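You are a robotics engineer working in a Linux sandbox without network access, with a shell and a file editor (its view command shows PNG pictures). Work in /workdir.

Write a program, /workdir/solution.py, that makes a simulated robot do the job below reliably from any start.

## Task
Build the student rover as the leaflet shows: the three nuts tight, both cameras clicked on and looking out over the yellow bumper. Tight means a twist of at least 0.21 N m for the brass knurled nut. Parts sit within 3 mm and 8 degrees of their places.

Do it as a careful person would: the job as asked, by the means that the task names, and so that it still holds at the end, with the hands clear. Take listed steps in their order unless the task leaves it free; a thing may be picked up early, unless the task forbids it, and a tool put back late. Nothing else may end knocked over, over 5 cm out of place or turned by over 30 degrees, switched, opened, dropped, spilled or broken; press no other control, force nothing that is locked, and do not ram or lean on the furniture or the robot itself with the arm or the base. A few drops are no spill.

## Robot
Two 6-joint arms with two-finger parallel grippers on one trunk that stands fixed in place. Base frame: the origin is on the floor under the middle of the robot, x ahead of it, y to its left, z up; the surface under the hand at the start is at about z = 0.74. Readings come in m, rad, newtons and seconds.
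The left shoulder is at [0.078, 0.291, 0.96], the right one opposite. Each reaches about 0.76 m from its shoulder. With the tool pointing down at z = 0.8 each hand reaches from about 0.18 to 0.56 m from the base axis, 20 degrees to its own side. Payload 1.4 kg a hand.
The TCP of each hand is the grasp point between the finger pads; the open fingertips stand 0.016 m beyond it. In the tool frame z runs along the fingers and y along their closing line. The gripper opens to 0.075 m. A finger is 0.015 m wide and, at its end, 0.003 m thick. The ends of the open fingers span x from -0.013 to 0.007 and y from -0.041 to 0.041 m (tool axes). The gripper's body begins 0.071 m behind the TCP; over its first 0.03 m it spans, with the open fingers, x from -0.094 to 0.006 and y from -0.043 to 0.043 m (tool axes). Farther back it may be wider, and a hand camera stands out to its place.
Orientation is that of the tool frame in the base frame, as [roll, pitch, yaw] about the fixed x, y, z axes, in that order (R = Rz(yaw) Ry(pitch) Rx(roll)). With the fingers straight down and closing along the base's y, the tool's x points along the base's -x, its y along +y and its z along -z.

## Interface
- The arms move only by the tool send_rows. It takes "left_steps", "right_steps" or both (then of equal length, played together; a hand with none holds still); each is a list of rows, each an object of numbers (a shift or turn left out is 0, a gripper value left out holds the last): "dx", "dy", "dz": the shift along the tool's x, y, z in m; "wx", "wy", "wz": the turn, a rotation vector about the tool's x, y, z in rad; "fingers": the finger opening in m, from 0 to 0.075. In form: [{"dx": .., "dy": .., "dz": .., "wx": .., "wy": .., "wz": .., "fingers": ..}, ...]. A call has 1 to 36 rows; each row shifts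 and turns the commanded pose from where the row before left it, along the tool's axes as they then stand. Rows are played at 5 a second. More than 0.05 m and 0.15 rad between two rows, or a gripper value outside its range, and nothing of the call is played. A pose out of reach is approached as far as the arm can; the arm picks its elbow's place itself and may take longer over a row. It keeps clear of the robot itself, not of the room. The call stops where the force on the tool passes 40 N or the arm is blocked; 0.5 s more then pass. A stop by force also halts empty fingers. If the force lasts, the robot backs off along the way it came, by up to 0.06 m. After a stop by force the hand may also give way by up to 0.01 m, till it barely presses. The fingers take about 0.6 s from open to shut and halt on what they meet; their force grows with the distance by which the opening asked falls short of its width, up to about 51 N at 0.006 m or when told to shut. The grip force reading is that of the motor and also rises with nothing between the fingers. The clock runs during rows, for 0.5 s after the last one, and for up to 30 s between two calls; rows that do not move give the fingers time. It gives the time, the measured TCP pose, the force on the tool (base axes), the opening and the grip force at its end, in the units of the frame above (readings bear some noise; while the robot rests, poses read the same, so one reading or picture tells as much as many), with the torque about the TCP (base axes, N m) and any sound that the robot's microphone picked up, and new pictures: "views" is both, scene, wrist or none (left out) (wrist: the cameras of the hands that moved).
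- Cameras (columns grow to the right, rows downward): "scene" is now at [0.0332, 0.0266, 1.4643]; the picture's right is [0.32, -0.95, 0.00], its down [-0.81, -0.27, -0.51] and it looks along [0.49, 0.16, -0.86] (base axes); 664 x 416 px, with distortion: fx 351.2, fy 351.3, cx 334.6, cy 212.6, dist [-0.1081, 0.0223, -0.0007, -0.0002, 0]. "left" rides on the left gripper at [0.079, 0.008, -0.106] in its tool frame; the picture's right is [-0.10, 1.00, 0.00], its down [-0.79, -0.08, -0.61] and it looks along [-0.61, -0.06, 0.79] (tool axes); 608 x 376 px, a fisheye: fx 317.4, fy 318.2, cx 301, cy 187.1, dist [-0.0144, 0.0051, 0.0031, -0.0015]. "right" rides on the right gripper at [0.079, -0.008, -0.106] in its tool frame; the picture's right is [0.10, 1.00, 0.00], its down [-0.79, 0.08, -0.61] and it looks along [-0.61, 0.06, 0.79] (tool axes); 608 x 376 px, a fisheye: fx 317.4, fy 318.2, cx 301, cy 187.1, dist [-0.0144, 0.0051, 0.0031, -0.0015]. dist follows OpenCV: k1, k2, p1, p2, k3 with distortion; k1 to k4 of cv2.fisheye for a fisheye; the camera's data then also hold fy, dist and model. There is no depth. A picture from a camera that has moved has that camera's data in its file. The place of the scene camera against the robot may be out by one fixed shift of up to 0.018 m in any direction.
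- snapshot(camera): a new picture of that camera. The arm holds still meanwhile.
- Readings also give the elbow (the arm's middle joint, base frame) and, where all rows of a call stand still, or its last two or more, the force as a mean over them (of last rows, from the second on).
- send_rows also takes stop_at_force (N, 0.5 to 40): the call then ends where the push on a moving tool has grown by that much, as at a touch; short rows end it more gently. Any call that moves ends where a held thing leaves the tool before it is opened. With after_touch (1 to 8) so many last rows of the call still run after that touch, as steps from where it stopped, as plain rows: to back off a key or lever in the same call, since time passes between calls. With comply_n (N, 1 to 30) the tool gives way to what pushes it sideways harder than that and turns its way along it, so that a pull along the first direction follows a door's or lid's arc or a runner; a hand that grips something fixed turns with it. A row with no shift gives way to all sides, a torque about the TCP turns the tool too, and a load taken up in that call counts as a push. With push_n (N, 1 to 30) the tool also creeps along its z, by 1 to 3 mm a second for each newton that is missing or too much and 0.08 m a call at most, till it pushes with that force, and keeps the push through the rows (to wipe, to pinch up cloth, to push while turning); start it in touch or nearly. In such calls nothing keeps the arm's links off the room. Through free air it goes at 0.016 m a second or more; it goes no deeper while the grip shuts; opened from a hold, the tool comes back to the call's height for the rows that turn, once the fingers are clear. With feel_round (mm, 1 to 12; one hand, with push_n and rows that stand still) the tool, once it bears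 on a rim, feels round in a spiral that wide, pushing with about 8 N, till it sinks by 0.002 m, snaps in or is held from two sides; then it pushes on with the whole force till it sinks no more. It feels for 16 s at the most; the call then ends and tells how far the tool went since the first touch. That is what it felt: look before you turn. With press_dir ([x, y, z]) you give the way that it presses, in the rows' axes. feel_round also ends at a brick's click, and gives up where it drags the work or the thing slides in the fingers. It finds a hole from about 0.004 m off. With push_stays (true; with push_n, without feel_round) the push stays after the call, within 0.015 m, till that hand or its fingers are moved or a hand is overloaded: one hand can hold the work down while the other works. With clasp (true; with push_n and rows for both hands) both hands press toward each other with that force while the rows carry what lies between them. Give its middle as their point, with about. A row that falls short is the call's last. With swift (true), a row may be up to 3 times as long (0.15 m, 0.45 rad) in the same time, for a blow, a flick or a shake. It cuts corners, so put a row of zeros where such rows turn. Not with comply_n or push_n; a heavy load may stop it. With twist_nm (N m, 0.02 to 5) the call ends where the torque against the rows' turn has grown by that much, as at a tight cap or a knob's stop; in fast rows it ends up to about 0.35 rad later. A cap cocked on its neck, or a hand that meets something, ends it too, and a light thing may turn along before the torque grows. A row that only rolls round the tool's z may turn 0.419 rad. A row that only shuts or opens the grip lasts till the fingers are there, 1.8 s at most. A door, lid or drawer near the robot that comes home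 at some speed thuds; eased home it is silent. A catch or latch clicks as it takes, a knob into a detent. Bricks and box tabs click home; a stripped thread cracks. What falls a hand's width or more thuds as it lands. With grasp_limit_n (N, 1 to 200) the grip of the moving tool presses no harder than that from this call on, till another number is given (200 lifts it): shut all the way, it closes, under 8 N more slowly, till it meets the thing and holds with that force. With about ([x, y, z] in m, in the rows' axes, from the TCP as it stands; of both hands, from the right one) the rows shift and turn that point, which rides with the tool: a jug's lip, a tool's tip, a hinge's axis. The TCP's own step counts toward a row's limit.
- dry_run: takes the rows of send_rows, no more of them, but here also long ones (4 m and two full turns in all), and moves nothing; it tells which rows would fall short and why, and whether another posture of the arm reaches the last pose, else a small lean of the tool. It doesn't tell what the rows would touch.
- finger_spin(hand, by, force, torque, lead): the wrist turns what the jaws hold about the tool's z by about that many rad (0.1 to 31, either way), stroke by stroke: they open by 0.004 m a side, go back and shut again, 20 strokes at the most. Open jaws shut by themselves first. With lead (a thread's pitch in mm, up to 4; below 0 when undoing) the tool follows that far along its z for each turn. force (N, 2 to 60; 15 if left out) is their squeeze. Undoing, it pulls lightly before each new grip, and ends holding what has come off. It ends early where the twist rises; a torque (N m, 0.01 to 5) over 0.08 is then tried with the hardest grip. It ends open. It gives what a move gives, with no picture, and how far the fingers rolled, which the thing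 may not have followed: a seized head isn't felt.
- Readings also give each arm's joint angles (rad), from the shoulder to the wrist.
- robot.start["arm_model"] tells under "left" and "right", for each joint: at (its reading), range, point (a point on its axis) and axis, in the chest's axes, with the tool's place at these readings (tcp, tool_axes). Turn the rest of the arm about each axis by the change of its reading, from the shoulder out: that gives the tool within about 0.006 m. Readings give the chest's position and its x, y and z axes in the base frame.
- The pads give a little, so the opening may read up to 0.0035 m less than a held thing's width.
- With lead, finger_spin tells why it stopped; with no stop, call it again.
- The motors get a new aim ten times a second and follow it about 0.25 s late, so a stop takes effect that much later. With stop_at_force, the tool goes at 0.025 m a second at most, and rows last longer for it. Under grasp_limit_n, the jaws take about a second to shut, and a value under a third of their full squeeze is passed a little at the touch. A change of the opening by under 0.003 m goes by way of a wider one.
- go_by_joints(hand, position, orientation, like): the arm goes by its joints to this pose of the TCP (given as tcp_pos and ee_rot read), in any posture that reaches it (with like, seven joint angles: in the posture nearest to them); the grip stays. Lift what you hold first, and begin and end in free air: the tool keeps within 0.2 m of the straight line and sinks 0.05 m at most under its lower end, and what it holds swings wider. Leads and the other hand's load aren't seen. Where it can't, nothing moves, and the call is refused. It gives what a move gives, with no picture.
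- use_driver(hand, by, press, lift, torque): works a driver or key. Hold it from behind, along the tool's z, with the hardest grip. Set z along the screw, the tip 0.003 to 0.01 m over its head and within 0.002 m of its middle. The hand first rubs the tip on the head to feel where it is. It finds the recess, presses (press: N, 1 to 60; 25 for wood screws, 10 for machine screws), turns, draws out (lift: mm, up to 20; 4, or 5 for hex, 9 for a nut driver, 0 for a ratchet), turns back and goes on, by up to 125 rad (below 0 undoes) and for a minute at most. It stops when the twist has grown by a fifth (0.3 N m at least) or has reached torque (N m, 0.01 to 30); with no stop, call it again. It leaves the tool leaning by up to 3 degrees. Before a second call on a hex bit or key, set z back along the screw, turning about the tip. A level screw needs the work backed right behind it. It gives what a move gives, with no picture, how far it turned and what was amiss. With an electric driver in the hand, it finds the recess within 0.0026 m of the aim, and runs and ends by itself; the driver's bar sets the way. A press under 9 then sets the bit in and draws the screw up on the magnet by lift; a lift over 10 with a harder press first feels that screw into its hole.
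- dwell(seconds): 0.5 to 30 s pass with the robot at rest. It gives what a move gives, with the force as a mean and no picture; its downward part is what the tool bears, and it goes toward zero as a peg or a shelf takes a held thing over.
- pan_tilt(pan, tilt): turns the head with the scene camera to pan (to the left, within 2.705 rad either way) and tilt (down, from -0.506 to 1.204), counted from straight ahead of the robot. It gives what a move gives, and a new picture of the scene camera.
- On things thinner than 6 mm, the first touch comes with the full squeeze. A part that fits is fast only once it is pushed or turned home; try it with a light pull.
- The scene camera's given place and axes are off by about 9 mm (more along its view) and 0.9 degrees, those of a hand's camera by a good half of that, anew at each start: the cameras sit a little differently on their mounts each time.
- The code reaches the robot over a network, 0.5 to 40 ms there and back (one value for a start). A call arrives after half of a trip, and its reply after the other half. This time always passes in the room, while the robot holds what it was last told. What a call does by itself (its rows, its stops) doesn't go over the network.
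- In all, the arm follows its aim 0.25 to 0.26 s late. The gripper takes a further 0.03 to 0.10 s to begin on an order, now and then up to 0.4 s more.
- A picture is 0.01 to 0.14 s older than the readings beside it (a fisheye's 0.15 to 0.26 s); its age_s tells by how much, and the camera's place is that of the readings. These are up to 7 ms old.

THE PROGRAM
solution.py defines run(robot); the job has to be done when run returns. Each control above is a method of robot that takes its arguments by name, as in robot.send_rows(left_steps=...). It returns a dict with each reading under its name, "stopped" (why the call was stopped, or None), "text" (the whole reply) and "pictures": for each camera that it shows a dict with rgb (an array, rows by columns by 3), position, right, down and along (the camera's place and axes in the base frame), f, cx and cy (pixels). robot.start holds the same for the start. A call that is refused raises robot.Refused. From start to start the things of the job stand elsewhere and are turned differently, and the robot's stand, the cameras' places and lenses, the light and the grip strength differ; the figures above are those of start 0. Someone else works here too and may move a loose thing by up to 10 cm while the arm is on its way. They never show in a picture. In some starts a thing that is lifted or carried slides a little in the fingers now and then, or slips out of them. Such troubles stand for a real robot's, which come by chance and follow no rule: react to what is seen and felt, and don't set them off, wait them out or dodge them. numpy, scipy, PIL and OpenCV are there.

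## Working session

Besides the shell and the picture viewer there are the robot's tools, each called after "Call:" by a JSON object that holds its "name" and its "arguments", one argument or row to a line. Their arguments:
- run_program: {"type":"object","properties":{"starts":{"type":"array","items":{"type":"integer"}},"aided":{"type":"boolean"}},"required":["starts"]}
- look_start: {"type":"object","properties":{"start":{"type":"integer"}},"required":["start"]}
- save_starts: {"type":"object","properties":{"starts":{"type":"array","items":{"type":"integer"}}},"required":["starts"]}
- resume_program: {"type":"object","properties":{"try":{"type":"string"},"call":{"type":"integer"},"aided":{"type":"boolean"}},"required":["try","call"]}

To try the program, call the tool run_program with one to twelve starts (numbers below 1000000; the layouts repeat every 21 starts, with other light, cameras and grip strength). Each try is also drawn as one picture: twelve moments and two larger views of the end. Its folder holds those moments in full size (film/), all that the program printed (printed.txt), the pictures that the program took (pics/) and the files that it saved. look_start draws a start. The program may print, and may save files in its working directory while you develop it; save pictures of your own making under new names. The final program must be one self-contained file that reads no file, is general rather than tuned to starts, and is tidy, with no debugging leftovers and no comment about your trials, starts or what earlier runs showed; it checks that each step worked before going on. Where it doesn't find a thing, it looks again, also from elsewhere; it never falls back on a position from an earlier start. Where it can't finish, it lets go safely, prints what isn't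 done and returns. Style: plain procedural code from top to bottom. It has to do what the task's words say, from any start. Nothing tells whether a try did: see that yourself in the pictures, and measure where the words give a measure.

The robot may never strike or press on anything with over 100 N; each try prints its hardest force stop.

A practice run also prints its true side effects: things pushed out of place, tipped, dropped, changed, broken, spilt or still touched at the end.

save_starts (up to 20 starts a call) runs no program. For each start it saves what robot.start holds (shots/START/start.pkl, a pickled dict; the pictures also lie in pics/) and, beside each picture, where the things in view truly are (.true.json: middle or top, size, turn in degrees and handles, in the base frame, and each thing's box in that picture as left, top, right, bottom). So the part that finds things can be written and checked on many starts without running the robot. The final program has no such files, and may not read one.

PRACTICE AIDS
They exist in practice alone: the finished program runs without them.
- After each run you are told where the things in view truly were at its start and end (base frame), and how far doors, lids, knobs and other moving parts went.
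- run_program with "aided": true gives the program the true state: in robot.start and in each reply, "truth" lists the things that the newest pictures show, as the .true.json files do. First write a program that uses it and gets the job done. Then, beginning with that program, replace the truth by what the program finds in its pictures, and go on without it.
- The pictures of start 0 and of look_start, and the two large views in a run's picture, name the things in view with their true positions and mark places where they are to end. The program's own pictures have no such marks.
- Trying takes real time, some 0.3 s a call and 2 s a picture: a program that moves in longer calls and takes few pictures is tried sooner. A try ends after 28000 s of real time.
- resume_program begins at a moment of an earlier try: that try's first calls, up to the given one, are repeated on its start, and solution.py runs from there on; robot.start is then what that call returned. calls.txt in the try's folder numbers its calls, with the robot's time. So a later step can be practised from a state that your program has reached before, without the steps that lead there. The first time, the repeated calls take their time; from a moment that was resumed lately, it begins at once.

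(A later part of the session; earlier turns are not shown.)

Call:
{"name": "run_program", "arguments": {
  "starts": [4],
  "aided": true
}}

```text
start 4: the program ran to its end; ended at 29 s after 17 calls; force stops 0; side effects: none; picture: runs/004_start4/film.png
truly, at the start (base frame, m): round drive base middle [0.485, 0.219, 0.826], turned -97.0 degrees; blue battery pack middle [0.462, 0.04, 0.755], turned -97.0 degrees; blue battery pack middle [0.433, -0.018, 0.755], turned -91.0 degrees; short black post middle [0.534, 0.02, 0.774], turned -90.0 degrees; long silver post middle [0.586, 0.02, 0.782], turned -90.0 degrees; short black post middle [0.534, -0.03, 0.774], turned -90.0 degrees; long silver post middle [0.586, -0.03, 0.782], turned -90.0 degrees; short black post middle [0.534, -0.08, 0.774], turned -90.0 degrees; long silver post middle [0.586, -0.08, 0.782], turned -90.0 degrees; plywood deck middle [0.339, 0.501, 0.748], turned -93.0 degrees; mini computer middle [0.454, -0.101, 0.754], turned -84.0 degrees; black top deck middle [0.538, 0.455, 0.75], turned -88.0 degrees; mast rod middle [0.534, -0.13, 0.789], turned -90.0 degrees; mast rod middle [0.586, -0.13, 0.789], turned -90.0 degrees; red crossbar middle [0.306, 0.251, 0.751], turned -79.0 degrees; brass knurled nut middle [0.353, 0.043, 0.748], turned 166.0 degrees
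truly, at the end (base frame, m): round drive base middle [0.485, 0.219, 0.826], turned -97.0 degrees; blue battery pack middle [0.462, 0.04, 0.755], turned -97.0 degrees; blue battery pack middle [0.433, -0.018, 0.755], turned -91.0 degrees; short black post middle [0.534, 0.02, 0.774], turned -90.0 degrees; long silver post middle [0.586, 0.02, 0.782], turned -90.0 degrees; short black post middle [0.534, -0.03, 0.774], turned -90.0 degrees; long silver post middle [0.586, -0.03, 0.782], turned -90.0 degrees; short black post middle [0.534, -0.08, 0.774], turned -90.0 degrees; long silver post middle [0.586, -0.08, 0.782], turned -90.0 degrees; plywood deck middle [0.339, 0.501, 0.748], turned -93.0 degrees; mini computer middle [0.454, -0.101, 0.754], turned -84.0 degrees; black top deck middle [0.538, 0.455, 0.75], turned -88.0 degrees; mast rod middle [0.534, -0.13, 0.789], turned -90.0 degrees; mast rod middle [0.586, -0.13, 0.789], turned -90.0 degrees; red crossbar middle [0.306, 0.251, 0.751], turned -79.0 degrees; brass knurled nut middle [0.353, 0.043, 0.748], turned 166.0 degrees
tion', 'chest axes', 'head pan, tilt', 'truth', 'pictures'])
left [0.35 0.25 1.08] err [-0.1 -3.1 -6.3] [-0.47  0.98  0.33] None [-1.1, -1.3, -4.4] 4.1
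left [0.5  0.25 1.08] err [-7.7 -4.6 -2.9] [-0.47  1.38 -0.29] None [-5.7, 0.5, -3.9] 6.2
left [0.66 0.37 1.06] err [-50.4 -37.9   9. ] [ 0.3  -1.19  1.14] None [-2.2, 1.1, -1.3] 7.8
left [0.66 0.29 1.06] err [-52.2 -41.6  33.2] [-0.59 -4.75 -0.96] None [-0.8, 0.6, 2.2] 9.3
left [0.66 0.21 1.06] err [-56.7  21.8   1.8] [-0.15  0.41 -1.03] None [-4.1, 0.3, -1.5] 10.1
left [0.66 0.13 1.06] err [-59.4  83.6 -17.5] [ 0.24  2.98 -1.02] None [3.9, -1.1, -0.6] 10.8
left [0.66 0.37 0.99] err [-60.5  85.    8.6] [ 0.07 -0.39  1.07] None [-9.3, -3.5, -3.3] 13.6
left [0.66 0.29 0.99] err [-57.   83.1  -5.9] [-0.46  0.98 -0.88] None [9.6, 1.9, 3.2] 15.1
left [0.66 0.21 0.99] err [-56.8  82.3  -7.7] [-0.24  1.27 -0.98] None [9.9, 0.3, 2.2] 16.6
left [0.66 0.13 0.99] err [-57.2  82.7   4.9] [-0.34 -0.79 -1.  ] None [-7.0, 1.9, -3.8] 18.2
left [0.64 0.13 0.95] err [-56.3  83.4  11. ] [ 0.53 -1.82 -0.63] None [-9.0, 1.5, -2.6] 19.7
left [0.64 0.21 0.95] err [-56.3  86.7  -1.1] [0.29 0.31 0.97] None [8.2, -1.0, 3.2] 21.3
left [0.64 0.29 0.95] err [-56.4  87.2   7.1] [ 0.45 -1.01  0.99] None [-9.5, -1.7, -2.8] 22.8
left [0.64 0.37 0.95] err [-56.2  81.3   2.7] [ 0.55 -0.61  1.15] None [1.3, 0.5, 0.4] 24.1
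time_s: 24.1
left_tcp_pos: [0.5838, 0.4513, 0.9527]
left_ee_rot: [3.131, 0.447, -3.126]
left_contact_force: [1.3, 0.5, 0.4]
left_ft_torque: [0.06, -0.02, 0.13]
left_width: 0.075
left_gripper_force: 0.1
left_joint angles: [-0.295, 1.073, 0.0, 0.319, 1.314, 1.463, -0.251]
left_elbow: [0.3011, 0.373, 1.0861]
left hand out of reach, approached as far as the arm can: row 3 (row 3: the arm can't take that pose from this posture; short by 0.007 m and 0.0 rad)
right_tcp_pos: [0.304, -0.3006, 0.9972]
right_ee_rot: [-3.133, -0.002, 3.138]
right_contact_force: [4.1, 0.5, 1.5]
right_ft_torque: [-0.04, -0.03, -0.09]
right_width: 0.075
right_gripper_force: 0.0
right_joint angles: [0.003, 0.063, 0.0, 1.693, 1.388, 1.58, 0.007]
right_elbow: [0.097, -0.3001, 1.2231]
left joints allow a turn about the tool's z of: [1.745, 0.0]
chest position: [-0.0, 0.0002, 0.96]
chest axes: [[1.0, 0.0, 0.0], [0.0, 1.0, 0.0], [0.0, 0.0, 1.0]]
head pan, tilt: [0.319, 1.025]
left [0.4  0.25 1.05] err [-21.4  94.1 -21.1] [-0.79 -3.84 -0.29] None [2.1, 1.2, -0.5] 26.4
left [0.2  0.55 1.05] err [  2.3  45.4 -27.4] [ 1.43 -3.39 -8.85] None [-1.9, -5.9, -3.3] 29.3
```

```bash
cd /workdir/runs/004_start4; ls . pics film; head -30 printed.txt; cat calls.txt | cut -c1-200; python3 -c "
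import cv2,numpy as np,glob
fs=sorted(glob.glob('pics/*_left.png'));print(fs)
ims=[cv2.imread(f)[::-1,::-1] for f in fs[1:13]]
cv2.imwrite('/tmp/m.png',np.vstack([np.hstack(ims[i:i+3]) for i in (0,3,6,9)]))
"
```

```text
.:
calls.txt
film
film.png
log.pkl
pics
printed.txt
solution.py

film:
00_0s.png
01_6s.png
02_6s.png
03_14s.png
04_14s.png
05_20s.png
06_20s.png
07_26s.png
08_26s.png
09_29s.png
10_29s.png
11_29s.png

pics:
000_left.json
000_left.png
000_right.json
000_right.png
000_scene.json
000_scene.png
003_left.json
003_left.png
005_left.json
005_left.png
006_left.json
006_left.png
007_left.json
007_left.png
008_left.json
008_left.png
009_left.json
009_left.png
011_left.json
011_left.png
012_left.json
012_left.png
013_left.json
013_left.png
014_left.json
014_left.png
016_left.json
016_left.png
017_left.json
017_left.png
018_left.json
018_left.png
019_left.json
019_left.png
021_left.json
021_left.png
021_scene.json
021_scene.png
right [ 0.3 -0.3  1. ] err [ 5.6 -0.7 -2.6] [-0.61 -0.11 -0.32] None [4.8, 0.3, 1.6] 2.2
time_s: 2.2
left_tcp_pos: [0.2921, 0.164, 0.9799]
left_ee_rot: [3.133, 0.002, 3.13]
left_contact_force: [-0.2, 0.1, 0.5]
left_mean force: [-0.14, -0.12, -0.12]
left_ft_torque: [-0.03, 0.01, 0.0]
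left_width: 0.075
left_gripper_force: 0.0
left_joint angles: [0.464, 0.138, 0.0, 1.677, 1.328, 1.58, 0.452]
left_elbow: [0.11, 0.275, 1.2211]
right_tcp_pos: [0.3056, -0.3007, 0.9974]
right_ee_rot: [-3.131, 0.002, 3.136]
right_contact_force: [4.8, 0.3, 1.6]
right_mean force: [4.96, 0.58, 2.05]
right_ft_torque: [-0.06, -0.09, -0.09]
right_width: 0.075
right_gripper_force: 0.1
right_joint angles: [0.003, 0.066, 0.0, 1.688, 1.386, 1.581, 0.009]
right_elbow: [0.097, -0.3001, 1.2231]
right joints allow a turn about the tool's z of: [2.094, -2.094]
chest position: [-0.0, 0.0002, 0.96]
chest axes: [[1.0, 0.0, 0.0], [0.0, 1.0, 0.0], [0.0, 0.0, 1.0]]
head pan, tilt: [0.319, 1.025]
dict_keys(['stopped', 'text', 'time_s', 'left_tcp_pos', 'left_ee_rot', 'left_contact_force', 'left_mean force', 'left_ft_torque', 'left_width', 'left_gripper_force', 'left_joint angles', 'left_elbow', 'right_tcp_pos', 'right_ee_rot', 'right_contact_force', 'right_mean force', 'right_ft_torque', 'right_width', 'right_gripper_force', 'right_joint angles', 'right_elbow', "right joints allow a turn about the tool's z of", 'chest position', 'chest axes', 'head pan, tilt', 'truth', 'pictures'])
left [0.35 0.25 1.08] err [-0.1 -3.1 -6.3] [-0.47  0.98  0.33] None [-1.1, -1.3, -4.4] 4.1
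left [0.5  0.25 1.08] err [-7.7 -4.6 -2.9] [-0.47  1.38 -0.29] None [-5.7, 0.5, -3.9] 6.2
left [0.66 0.37 1.06] err [-50.4 -37.9   9. ] [ 0.3  -1.19  1.14] None [-2.2, 1.1, -1.3] 7.8
left [0.66 0.29 1.06] err [-52.2 -41.6  33.2] [-0.59 -4.75 -0.96] None [-0.8, 0.6, 2.2] 9.3
left [0.66 0.21 1.06] err [-56.7  21.8   1.8] [-0.15  0.41 -1.03] None [-4.1, 0.3, -1.5] 10.1
1 2.2 s send_rows
2 4.1 s send_rows
3 6.2 s send_rows
4 7.8 s send_rows
5 9.3 s send_rows
6 10.1 s send_rows
7 10.8 s send_rows
8 13.6 s send_rows
9 15.1 s send_rows
10 16.6 s send_rows
11 18.2 s send_rows
12 19.7 s send_rows
13 21.3 s send_rows
14 22.8 s send_rows
15 24.1 s send_rows
16 26.4 s send_rows
17 29.3 s send_rows
['pics/000_left.png', 'pics/003_left.png', 'pics/005_left.png', 'pics/006_left.png', 'pics/007_left.png', 'pics/008_left.png', 'pics/009_left.png', 'pics/011_left.png', 'pics/012_left.png', 'pics/013_left.png', 'pics/014_left.png', 'pics/016_left.png', 'pics/017_left.png', 'pics/018_left.png', 'pics/019_left.png', 'pics/021_left.png']
```

View /tmp/m.png

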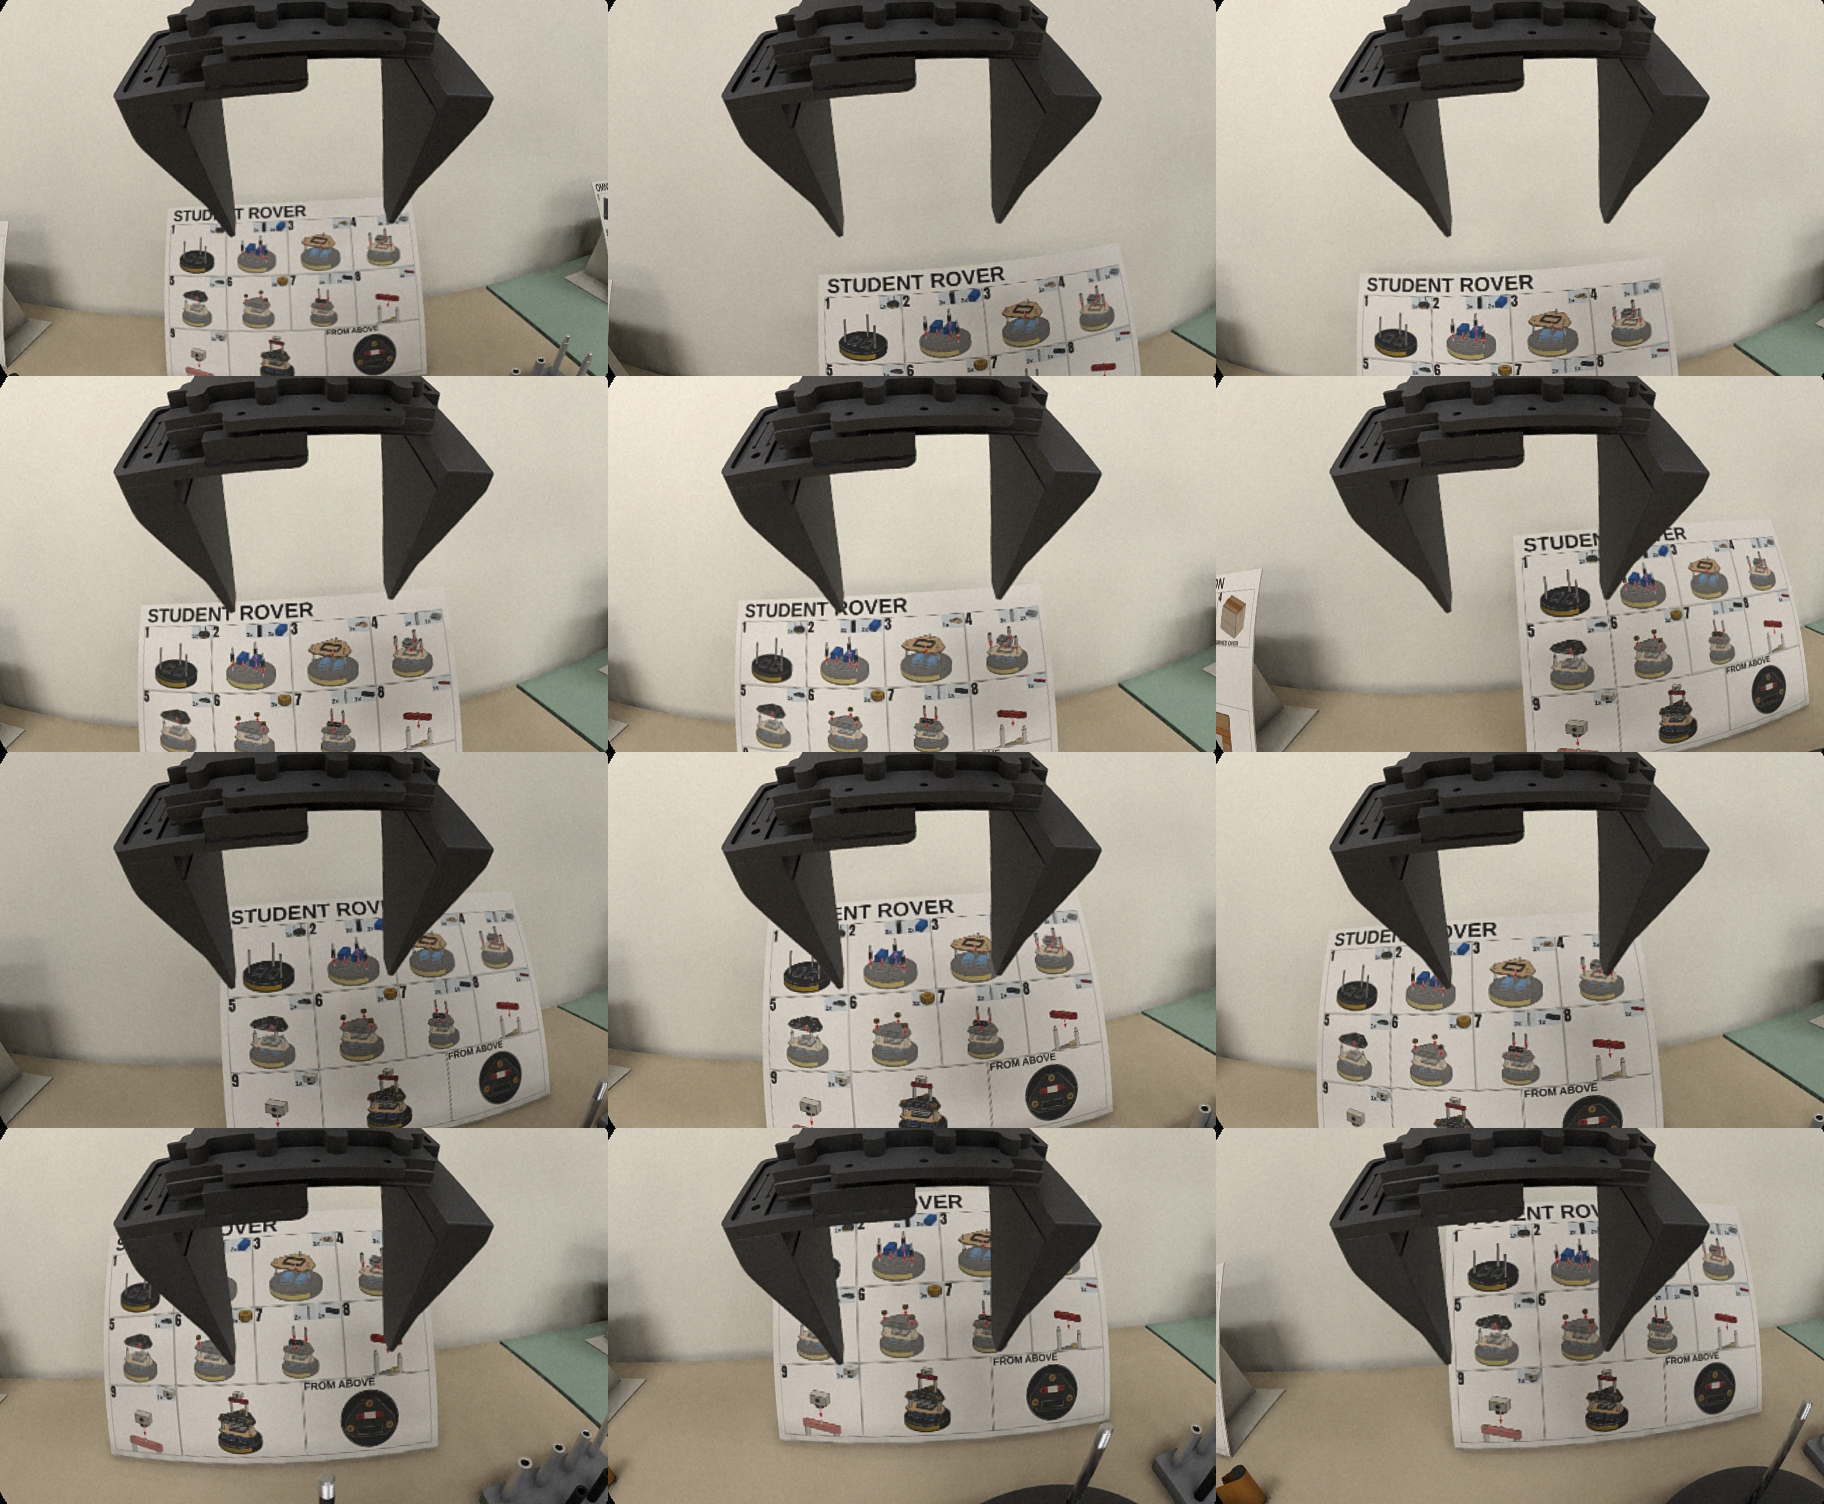

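View /workdir/runs/004_start4/film.png

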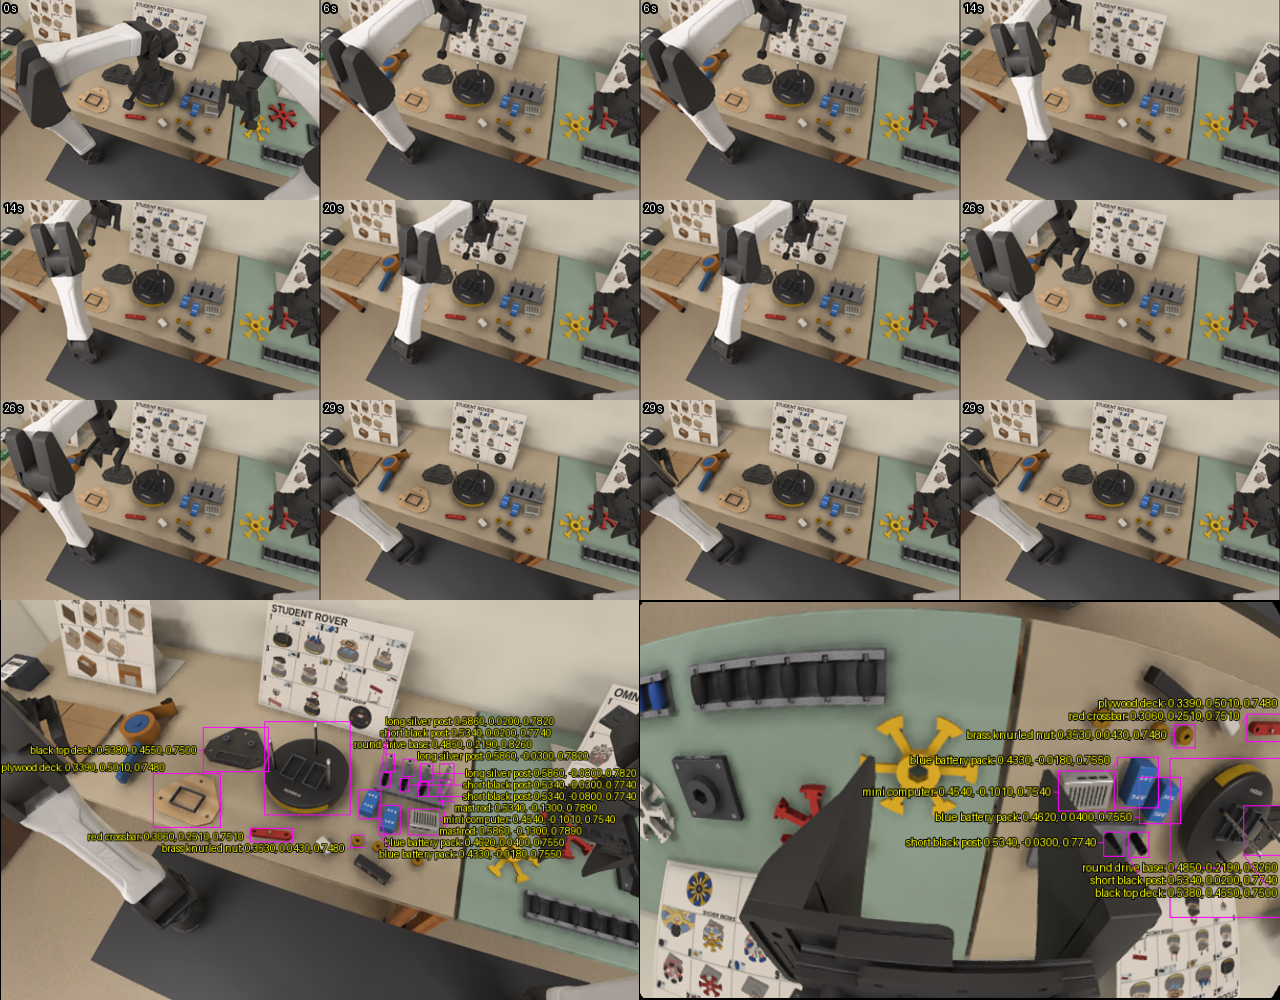

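```bash
cd /workdir; cat > dev/kin.py <<'E'
import numpy as np, pickle, cv2, time
from scipy.spatial.transform import Rotation as Rot
DOWN=np.diag([-1.,1,-1])
ARM={}
def rotv(v): return cv2.Rodrigues(np.asarray(v,float))[0]
def logr(R): return Rot.from_matrix(R).as_rotvec()
def T_(R=None,p=(0,0,0)):
    T=np.eye(4)
    if R is not None: T[:3,:3]=R
    T[:3,3]=p
    return T
def inv(T): return T_(T[:3,:3].T,-T[:3,:3].T@T[:3,3])
def Rz(d): return rotv([0,0,np.radians(d)])
def Ry(d): return rotv([0,np.radians(d),0])
def Rx(d): return rotv([np.radians(d),0,0])
def ori(yaw=0,pitch=0,roll=0): return Rz(yaw)@Ry(-pitch)@DOWN@Rz(roll)
J6=[0,1,3,4,5,6]
def load_arms(start):
    C=np.array(start['chest axes']).T; c=np.array(start['chest position'])
    for h,m in start['arm_model'].items():
        ax=np.array(m['axis'])[J6]@C.T
        ARM[h]=dict(at=np.array(m['at'])[J6],range=np.array(m['range'])[J6],point=np.array(m['point'])[J6]@C.T+c,axis=ax/np.linalg.norm(ax,axis=1)[:,None],
          tool=T_(Rot.from_matrix(C@np.array(m['tool_axes']).T).as_matrix(),C@np.array(m['tcp'])+c))
def fk(h,q):
    a=ARM[h]; R=np.eye(3); p=np.zeros(3); ax=[]; pt=[]
    for i in range(6):
        ax.append(R@a['axis'][i]); pt.append(R@a['point'][i]+p)
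        Ri=rotv(a['axis'][i]*(q[i]-a['at'][i]))
        p=p+R@(a['point'][i]-Ri@a['point'][i]); R=R@Ri
    T=T_(R,p)@a['tool']; ax=np.array(ax); pt=np.array(pt)
    return T,np.vstack([np.cross(ax,T[:3,3]-pt).T,ax.T]),pt
def ik(h,T,q=None):
    a=ARM[h]
    if q is None:
        d=T[:3,3]-a['point'][0]; b=np.arctan2(d[1],d[0])*a['axis'][0][2]
        q=np.array([b,.7,1.2,.9,1.57,0])
    q=np.array(q,float)
    for _ in range(40):
        F,J,_p=fk(h,q)
        e=np.r_[T[:3,3]-F[:3,3],logr(T[:3,:3]@F[:3,:3].T)]
        if np.abs(e).max()<1e-5: break
        dq=np.linalg.solve(J.T@J+1e-5*np.eye(6),J.T@e)
        q+=dq*min(1,.4/np.abs(dq).max())
        q[2]=max(q[2],.28)
    else: return q,-1.
    q[5]=(q[5]+np.pi)%(2*np.pi)-np.pi
    return q,min((q-a['range'][:,0]).min(),(a['range'][:,1]-q).min(),q[2]-.3)
E
cat > /tmp/t.py <<'E'
exec(open('dev/kin.py').read())
load_arms(pickle.load(open('shots/4/start.pkl','rb')))
L=pickle.load(open('runs/004_start4/log.pkl','rb'))
for r in L:
    F=fk('left',np.array(r['left_joint angles'])[J6])[0]
    print(np.round((F[:3,3]-r['left_tcp_pos'])*1e3,1),np.round(np.degrees(logr(F[:3,:3]@Rot.from_euler('xyz',r['left_ee_rot']).as_matrix().T)),2),r['left_joint angles'])
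print('max reach from arm base axis')
for z in (.75,.78,.81,.84,.87,.89,.9,.91,.92,.94,.96,1.0,1.04,1.08):
    out=[]
    for pitch in (0,5,10,15,20,30,45,60,90):
        ok=[r for r in np.arange(.15,.8,.005) if ik('left',T_(ori(0,pitch),[.06+r,.3,z]))[1]>0.01]
        out.append(f'{pitch}:{min(ok):.3f}-{max(ok):.3f}' if ok else '-')
    print(z,*out)
E
python3 /tmp/t.py
```

```text
[0.3 0.  0.2] [ 0.02 -0.04 -0.05] [0.464, 0.138, 0.0, 1.677, 1.328, 1.58, 0.452]
[-0.2 -0.3 -0.2] [-0.08  0.09 -0.13] [0.185, 0.012, 0.0, 1.429, 1.374, 1.623, 0.182]
[ 0.2 -0.2  0.4] [-0.04 -0.03 -0.04] [0.145, 0.23, 0.0, 1.276, 0.965, 1.651, 0.115]
[-0.2 -0.1 -0.1] [-0.04  0.06 -0.  ] [-0.063, 0.859, 0.0, 0.333, 1.232, 1.546, -0.035]
[-0.1 -0.2  0.2] [-0.06  0.06 -0.03] [0.105, 0.852, 0.0, 0.265, 1.246, 1.625, 0.07]
[-0.2 -0.6 -0.1] [-0.02  0.   -0.1 ] [0.141, 0.885, 0.0, 0.3, 1.269, 1.646, 0.096]
[-0.   0.2  0.8] [-0.   -0.06 -0.03] [0.178, 0.923, 0.0, 0.288, 1.29, 1.67, 0.126]
[ 0.7 -0.3 -0. ] [ 0.01 -0.04 -0.06] [-0.318, 0.737, 0.0, 0.852, 0.869, 1.379, -0.232]
[ 0.5  0.4 -0.1] [ 0.04  0.02 -0.  ] [-0.159, 0.663, 0.0, 1.026, 0.78, 1.456, -0.131]
[-0.   0.3 -0.1] [0.03 0.08 0.09] [0.012, 0.634, 0.0, 1.079, 0.754, 1.566, 0.0]
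[0.3 0.2 0.3] [ 0.06 -0.1   0.03] [0.18, 0.637, 0.0, 1.04, 0.757, 1.674, 0.127]
[ 0.2  0.1 -0.1] [ 0.05  0.03 -0.02] [0.178, 0.85, 0.0, 0.716, 1.115, 1.655, 0.145]
[0.3 0.3 0.4] [ 0.05 -0.04 -0.03] [0.009, 0.836, 0.0, 0.78, 1.094, 1.587, 0.021]
[ 0.5 -0.3  0.4] [-0.   -0.02 -0.12] [-0.152, 0.852, 0.0, 0.723, 1.115, 1.518, -0.126]
[0.1 0.4 0. ] [ 0.04 -0.04  0.1 ] [-0.295, 1.073, 0.0, 0.319, 1.314, 1.463, -0.251]
[0.2 0.1 0. ] [-0.01 -0.   -0.07] [-0.131, 0.328, 0.0, 1.236, 1.513, 1.548, -0.136]
[0.6 0.  0.1] [-0.06 -0.05 -0.07] [-1.115, 0.367, 0.0, 1.21, 1.52, 1.524, -0.222]
max reach from arm base axis
0.75 0:0.150-0.490 5:0.150-0.510 10:0.150-0.530 15:0.150-0.550 20:0.150-0.575 30:0.190-0.615 45:0.250-0.670 60:0.330-0.715 90:0.585-0.745
0.78 0:0.150-0.485 5:0.150-0.505 10:0.150-0.530 15:0.150-0.550 20:0.150-0.570 30:0.175-0.615 45:0.245-0.670 60:0.295-0.720 90:0.575-0.755
0.81 0:0.150-0.480 5:0.150-0.500 10:0.150-0.525 15:0.150-0.545 20:0.150-0.565 30:0.150-0.610 45:0.230-0.670 60:0.295-0.720 90:0.560-0.765
0.84 0:0.150-0.475 5:0.150-0.495 10:0.150-0.515 15:0.150-0.540 20:0.150-0.560 30:0.150-0.605 45:0.195-0.665 60:0.285-0.720 90:0.540-0.770
0.87 0:0.150-0.465 5:0.150-0.485 10:0.150-0.510 15:0.150-0.530 20:0.150-0.550 30:0.150-0.595 45:0.150-0.660 60:0.265-0.715 90:0.510-0.770
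0.89 0:0.150-0.455 5:0.150-0.480 10:0.150-0.500 15:0.150-0.525 20:0.150-0.545 30:0.150-0.590 45:0.150-0.655 60:0.185-0.710 90:0.485-0.775
0.9 0:0.150-0.450 5:0.150-0.475 10:0.150-0.500 15:0.150-0.520 20:0.150-0.540 30:0.150-0.585 45:0.150-0.655 60:0.180-0.710 90:0.470-0.775
0.91 0:0.150-0.445 5:0.150-0.470 10:0.150-0.495 15:0.150-0.515 20:0.150-0.540 30:0.150-0.585 45:0.150-0.650 60:0.180-0.710 90:0.450-0.775
0.92 0:0.150-0.435 5:0.150-0.465 10:0.150-0.490 15:0.150-0.510 20:0.150-0.535 30:0.150-0.580 45:0.150-0.645 60:0.175-0.705 90:0.430-0.775
0.94 0:0.150-0.420 5:0.150-0.450 10:0.150-0.480 15:0.150-0.500 20:0.150-0.525 30:0.150-0.570 45:0.150-0.640 60:0.165-0.700 90:0.345-0.775
0.96 0:0.150-0.405 5:0.150-0.435 10:0.150-0.465 15:0.150-0.490 20:0.150-0.515 30:0.150-0.560 45:0.150-0.630 60:0.150-0.695 90:0.340-0.770
1.0 0:0.150-0.350 5:0.150-0.395 10:0.150-0.430 15:0.150-0.465 20:0.150-0.490 30:0.150-0.540 45:0.150-0.615 60:0.150-0.680 90:0.285-0.765
1.04 - 5:0.165-0.315 10:0.150-0.375 15:0.150-0.420 20:0.150-0.455 30:0.150-0.510 45:0.150-0.590 60:0.150-0.660 90:0.225-0.760
1.08 - - - 15:0.190-0.340 20:0.150-0.405 30:0.150-0.480 45:0.150-0.560 60:0.150-0.640 90:0.200-0.745
```

```bash
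cd /workdir; cat > dev/cam.py <<'E'
def cam_pose(p):
    return T_(Rot.from_matrix(np.array([p['right'],p['down'],p['along']]).T).as_matrix(),p['position'])
def project(p,X):
    X=np.asarray(X,float); k=p['dist']
    if p['model']=='fisheye':
        r=np.hypot(X[...,0],X[...,1])+1e-12; t=np.arctan2(r,X[...,2]); tt=np.minimum(t,1.3)**2
        s=t*(1+tt*(k[0]+tt*(k[1]+tt*(k[2]+tt*k[3]))))/r
        x,y=X[...,0]*s,X[...,1]*s
    else:
        a,b=X[...,0]/X[...,2],X[...,1]/X[...,2]; rr=a*a+b*b
        s=1+rr*(k[0]+rr*(k[1]+rr*k[4]))
        x=a*s+2*k[2]*a*b+k[3]*(rr+2*a*a); y=b*s+k[2]*(rr+2*b*b)+2*k[3]*a*b
    return np.stack([p['f']*x+p['cx'],p['fy']*y+p['cy']],-1)
def rays(p,uv):
    uv=np.asarray(uv,float); K=np.array([[p['f'],0,p['cx']],[0,p['fy'],p['cy']],[0,0,1]])
    f=cv2.fisheye.undistortPoints if p['model']=='fisheye' else cv2.undistortPoints
    n=f(uv.reshape(-1,1,2),K,np.array(p['dist'],float)).reshape(-1,2)
    d=np.c_[n,np.ones(len(n))]
    return (d/np.linalg.norm(d,axis=1)[:,None]).reshape(uv.shape[:-1]+(3,))
def on_plane(p,uv,z,T=None):
    T=cam_pose(p) if T is None else T
    d=rays(p,uv)@T[:3,:3].T
    return T[:3,3]+d*((z-T[2,3])/d[...,2:3])
def tr(T,X): return np.asarray(X,float)@T[:3,:3].T+T[:3,3]
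E
cat > /tmp/t.py <<'E'
exec(open('dev/kin.py').read());exec(open('dev/cam.py').read())
L=pickle.load(open('runs/004_start4/log.pkl','rb'))
p=L[-1]['pictures']['scene']
cv2.imwrite('/tmp/m.png',cv2.resize(p['rgb'][0:320,130:560,::-1],None,fx=3,fy=3,interpolation=cv2.INTER_CUBIC))
print(on_plane(p,[[395,142],[268,116]],.74))
for z in (.95,1.0,1.03): print(on_plane(p,[[429,31],[278,2]],z))
print(L[-1]['truth'])
print(open('runs/004_start4/pics/021_left.json').read(),L[-1]['left_tcp_pos'])
E
python3 /tmp/t.py
```

```text
[[0.73760386 0.07219188 0.74      ]
 [0.72134879 0.47341003 0.74      ]]
[[0.99172791 0.05885063 0.95      ]
 [1.01023422 0.53716674 0.95      ]]
[[0.89867099 0.05569825 1.        ]
 [0.91537952 0.48754883 1.        ]]
[[0.84283684 0.05380682 1.03      ]
 [0.85846671 0.45777809 1.03      ]]
[{'name': 'round drive base', 'centre': [0.485, 0.219, 0.826], 'size': [0.22, 0.22, 0.171], 'yaw': -97.0, 'tilt': 0, 'foot_top_z': [0.74, 0.911]}, {'name': 'blue battery pack', 'centre': [0.462, 0.04, 0.755], 'size': [0.034, 0.066, 0.03], 'yaw': -97.0, 'tilt': 0, 'foot_top_z': [0.74, 0.77]}, {'name': 'blue battery pack', 'centre': [0.433, -0.018, 0.755], 'size': [0.034, 0.066, 0.03], 'yaw': -91.0, 'tilt': 0, 'foot_top_z': [0.74, 0.77]}, {'name': 'short black post', 'centre': [0.534, 0.02, 0.774], 'size': [0.016, 0.016, 0.04], 'yaw': -90.0, 'tilt': 0, 'foot_top_z': [0.754, 0.794]}, {'name': 'long silver post', 'centre': [0.586, 0.02, 0.782], 'size': [0.016, 0.016, 0.055], 'yaw': -90.0, 'tilt': 0, 'foot_top_z': [0.754, 0.809]}, {'name': 'short black post', 'centre': [0.534, -0.03, 0.774], 'size': [0.016, 0.016, 0.04], 'yaw': -90.0, 'tilt': 0, 'foot_top_z': [0.754, 0.794]}, {'name': 'long silver post', 'centre': [0.586, -0.03, 0.782], 'size': [0.016, 0.016, 0.055], 'yaw':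 -90.0, 'tilt': 0, 'foot_top_z': [0.754, 0.809]}, {'name': 'short black post', 'centre': [0.534, -0.08, 0.774], 'size': [0.016, 0.016, 0.04], 'yaw': -90.0, 'tilt': 0, 'foot_top_z': [0.754, 0.794]}, {'name': 'long silver post', 'centre': [0.586, -0.08, 0.782], 'size': [0.016, 0.016, 0.055], 'yaw': -90.0, 'tilt': 0, 'foot_top_z': [0.754, 0.809]}, {'name': 'plywood deck', 'centre': [0.339, 0.501, 0.748], 'size': [0.188, 0.14, 0.017], 'yaw': -93.0, 'tilt': 0, 'foot_top_z': [0.74, 0.757]}, {'name': 'mini computer', 'centre': [0.454, -0.101, 0.754], 'size': [0.074, 0.048, 0.028], 'yaw': -84.0, 'tilt': 0, 'foot_top_z': [0.74, 0.768]}, {'name': 'black top deck', 'centre': [0.538, 0.455, 0.75], 'size': [0.188, 0.14, 0.02], 'yaw': -88.0, 'tilt': 0, 'foot_top_z': [0.74, 0.76]}, {'name': 'mast rod', 'centre': [0.534, -0.13, 0.789], 'size': [0.013, 0.013, 0.094], 'yaw': -90.0, 'tilt': 0, 'foot_top_z': [0.742, 0.836]}, {'name': 'mast rod', 'centre': [0.586, -0.13, 0.789], 'size': [0.013, 0.013, 0.094], 'yaw': -90.0, 'tilt': 0, 'foot_top_z': [0.742, 0.836]}, {'name': 'red crossbar', 'centre': [0.306, 0.251, 0.751], 'size': [0.104, 0.02, 0.022], 'yaw': -79.0, 'tilt': 0, 'foot_top_z': [0.74, 0.762]}, {'name': 'brass knurled nut', 'centre': [0.353, 0.043, 0.748], 'size': [0.028, 0.028, 0.016], 'yaw': 166.0, 'tilt': 0, 'foot_top_z': [0.74, 0.756]}]
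{"position": [0.1393, 0.536, 1.1248], "right": [-0.7122, 0.7013, -0.0299], "down": [0.5147, 0.5506, 0.6572], "along": [0.4773, 0.4526, -0.7532], "f": 317.4, "cx": 301.0, "cy": 187.1, "fy": 318.2, "dist": [-0.0144, 0.0051, 0.0031, -0.0015], "model": "fisheye", "age_s": 0.213} [0.2023, 0.5954, 1.0226]
```

View /tmp/m.png

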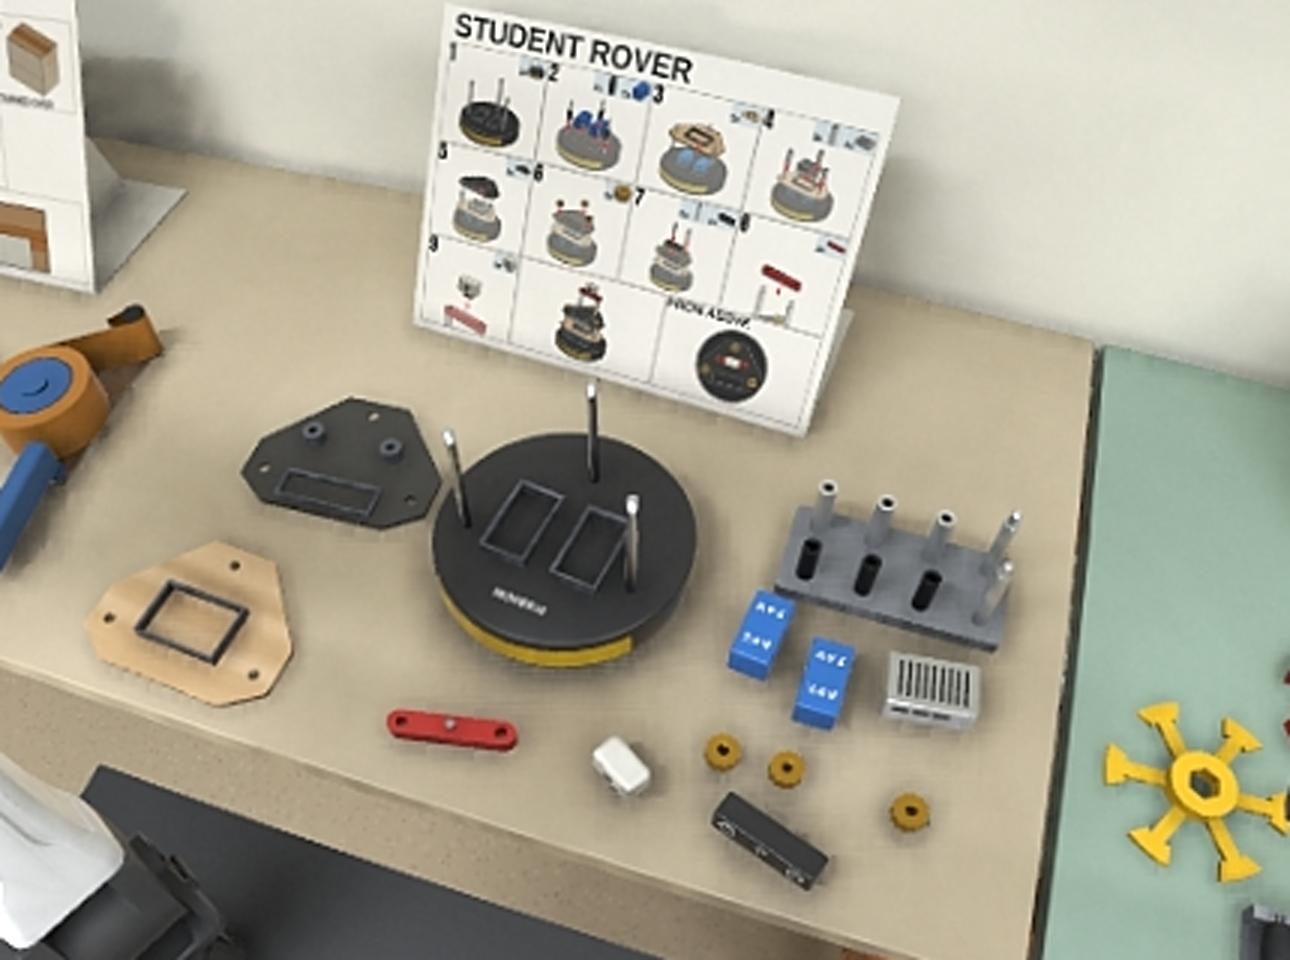

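```bash
cd /workdir; cat > dev/mv0.py <<'E'
LOG=[]; S={}; CMD={}
def pose(h,r=None):
    r=r or S['r']
    return T_(Rot.from_euler('xyz',r[h+'_ee_rot']).as_matrix(),r[h+'_tcp_pos'])
def joints(h,r=None): return np.array((r or S['r'])[h+'_joint angles'])[J6]
def begin(robot):
    S['robot']=robot; S['r']=robot.start; load_arms(robot.start)
    for h in ARM: CMD[h]=pose(h)
def rows_to(T0,T,step=.03,turn=.12):
    rv=logr(T0[:3,:3].T@T[:3,:3]); d=T[:3,3]-T0[:3,3]
    n=int(max(1,np.ceil(np.linalg.norm(d)/step),np.ceil(np.linalg.norm(rv)/turn)))
    return [dict(zip(('dx','dy','dz','wx','wy','wz'),map(float,[*((T0[:3,:3]@rotv(rv*i/n)).T@d/n),*(rv/n)]))) for i in range(n)]
def go(h,T,views=None,tag='',fingers=None,step=.03,rest=2,**kw):
    q=joints(h); T0=CMD[h]; rv=logr(T0[:3,:3].T@T[:3,:3])
    for s in np.linspace(.2,1,5):
        q,m=ik(h,T_(T0[:3,:3]@rotv(rv*s),T0[:3,3]*(1-s)+T[:3,3]*s),q)
        if m<0: print('SKIP',tag,h,T[:3,3],s,np.round(q,2)); return None
    rows=rows_to(T0,T,step)+[{} for _ in range(rest)]
    if fingers is not None: rows[0]['fingers']=fingers
    kw[h+'_steps']=rows
    if views: kw['views']=views
    r=S['r']=S['robot'].send_rows(**kw); CMD[h]=T
    M=pose(h)
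    print(len(LOG),tag,h,np.round(T[:3,3],4),'err',np.round((M[:3,3]-T[:3,3])*1e3,1),np.round(np.degrees(logr(M[:3,:3]@T[:3,:3].T)),2),'dq',np.round((joints(h)-q)*1e3),r['stopped'],r[h+'_contact_force'],r[h+'_width'],r['time_s'])
    r=dict(r); r['tag']=tag; r['cmd']=T; r['hand']=h
    LOG.append(r)
    return r
CAM={'left':T_(Rot.from_matrix(np.array([[-.1,1,0],[-.79,-.08,-.61],[-.61,-.06,.79]]).T).as_matrix(),[.079,.008,-.106]),
     'right':T_(Rot.from_matrix(np.array([[.1,1,0],[-.79,.08,-.61],[-.61,.06,.79]]).T).as_matrix(),[.079,-.008,-.106])}
def view_pose(h,target,R,dist,up=10):
    d=CAM[h][:3,:3]@[0,-np.sin(np.radians(up)),np.cos(np.radians(up))]
    return T_(R,np.array(target)-R@(CAM[h][:3,3]+d*dist))
E
cat > dev/e2.py <<'E'
def run(robot):
    begin(robot)
    print(robot.dry_run(left_steps=[{'dz':.01}]))
    print(robot.dry_run(left_steps=[{'dx':-.5}]))
    go('right',T_(ori(),[.3,-.3,1.0]))
    L='left'
    go(L,T_(ori(0,30),[.4,.3,1.06]))
    go(L,T_(ori(0,60),[.65,.3,1.04]))
    for y in (.41,.32,.22,.13):
        go(L,T_(ori(np.degrees((y-.3)/.7),65),[.735,y,1.03]),'wrist','leaf')
    for y in (.13,.22,.32,.41):
        go(L,T_(ori(np.degrees((y-.3)/.7),52),[.70,y,.98]),'wrist','leaf')
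    go(L,T_(ori(5,35),[.62,.42,.98]))
    go(L,T_(ori(5,40),[.68,.42,.85]),'wrist','leaf')
    go(L,T_(ori(-15,40),[.68,.32,.85]),'wrist','leaf')
    go(L,T_(ori(5,35),[.62,.40,.98]))
    go(L,T_(ori(0,20),[.42,.3,1.0]))
    B=[.485,.219,.80]
    for yaw,pit in ((0,20),(0,5),(0,-10),(-40,-5),(-70,10),(-40,20),(0,10),(30,15),(40,-5),(70,0)):
        go(L,view_pose(L,B,ori(yaw,pit),.30,5),'wrist','base')
    go(L,T_(ori(20,0),[.3,.4,.97]))
    for nm,c in (('top',[.538,.455,.745]),('ply',[.339,.501,.745])):
        for yaw,pit,d in ((10,0,.27),(10,-20,.24),(10,-20,.2),(10,0,.18),(0,20,.19),(-30,0,.2),(30,10,.2),(10,0,.27)):
            go(L,view_pose(L,c,ori(yaw,pit),d,10),'wrist',nm)
    for nm,c in (('bar',[.306,.251,.745]),('white',[.32,.11,.75]),('black',[.295,0.0,.75]),('nut',[.353,.043,.748])):
        for yaw,pit,d in ((0,-10,.25),(0,-30,.16),(0,-10,.16),(-30,-10,.16),(-70,-10,.17),(-70,15,.18),(-30,-10,.25)):
            go(L,view_pose(L,c,ori(yaw,pit),d,0 if d>.2 else 6),'wrist',nm)
    go(L,T_(ori(0,0),[.3,.3,.98]))
    go(L,T_(ori(30,0),[.25,.45,.98]))
    R='right'
    for nm,c in (('comp',[.454,-.101,.754]),('bat',[.433,-.018,.755]),('black',[.295,0.0,.75]),('white',[.32,.11,.75])):
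        for yaw,pit,d in ((20,-10,.25),(20,-25,.18),(0,0,.17),(30,15,.19),(70,0,.17),(30,-10,.25)):
            go(R,view_pose(R,c,ori(yaw,pit),d,0 if d>.2 else 6),'wrist',nm)
    for yaw,pit,d in ((20,0,.28),(20,-10,.24),(0,10,.22),(40,20,.22),(70,10,.23)):
        go(R,view_pose(R,[.56,-.055,.78],ori(yaw,pit),d,6),'wrist','rack')
    for yaw,pit,d in ((20,20,.2),(30,35,.17),(60,30,.17)):
        go(R,view_pose(R,[.534,-.13,.82],ori(yaw,pit),d,10),'wrist','mast')
    go(R,T_(ori(0,40),[.5,-.2,1.02]))
    go(L,T_(ori(0,40),[.5,.45,1.05]))
    for h in (L,R):
        for w in (.075,.06,.045,.03,.016,0):
            go(h,CMD[h],'wrist','fing',fingers=w)
    pickle.dump(LOG,open('log.pkl','wb'))
E
cat dev/kin.py dev/cam.py dev/mv0.py dev/e2.py > solution.py
```

```text
(no output)
```

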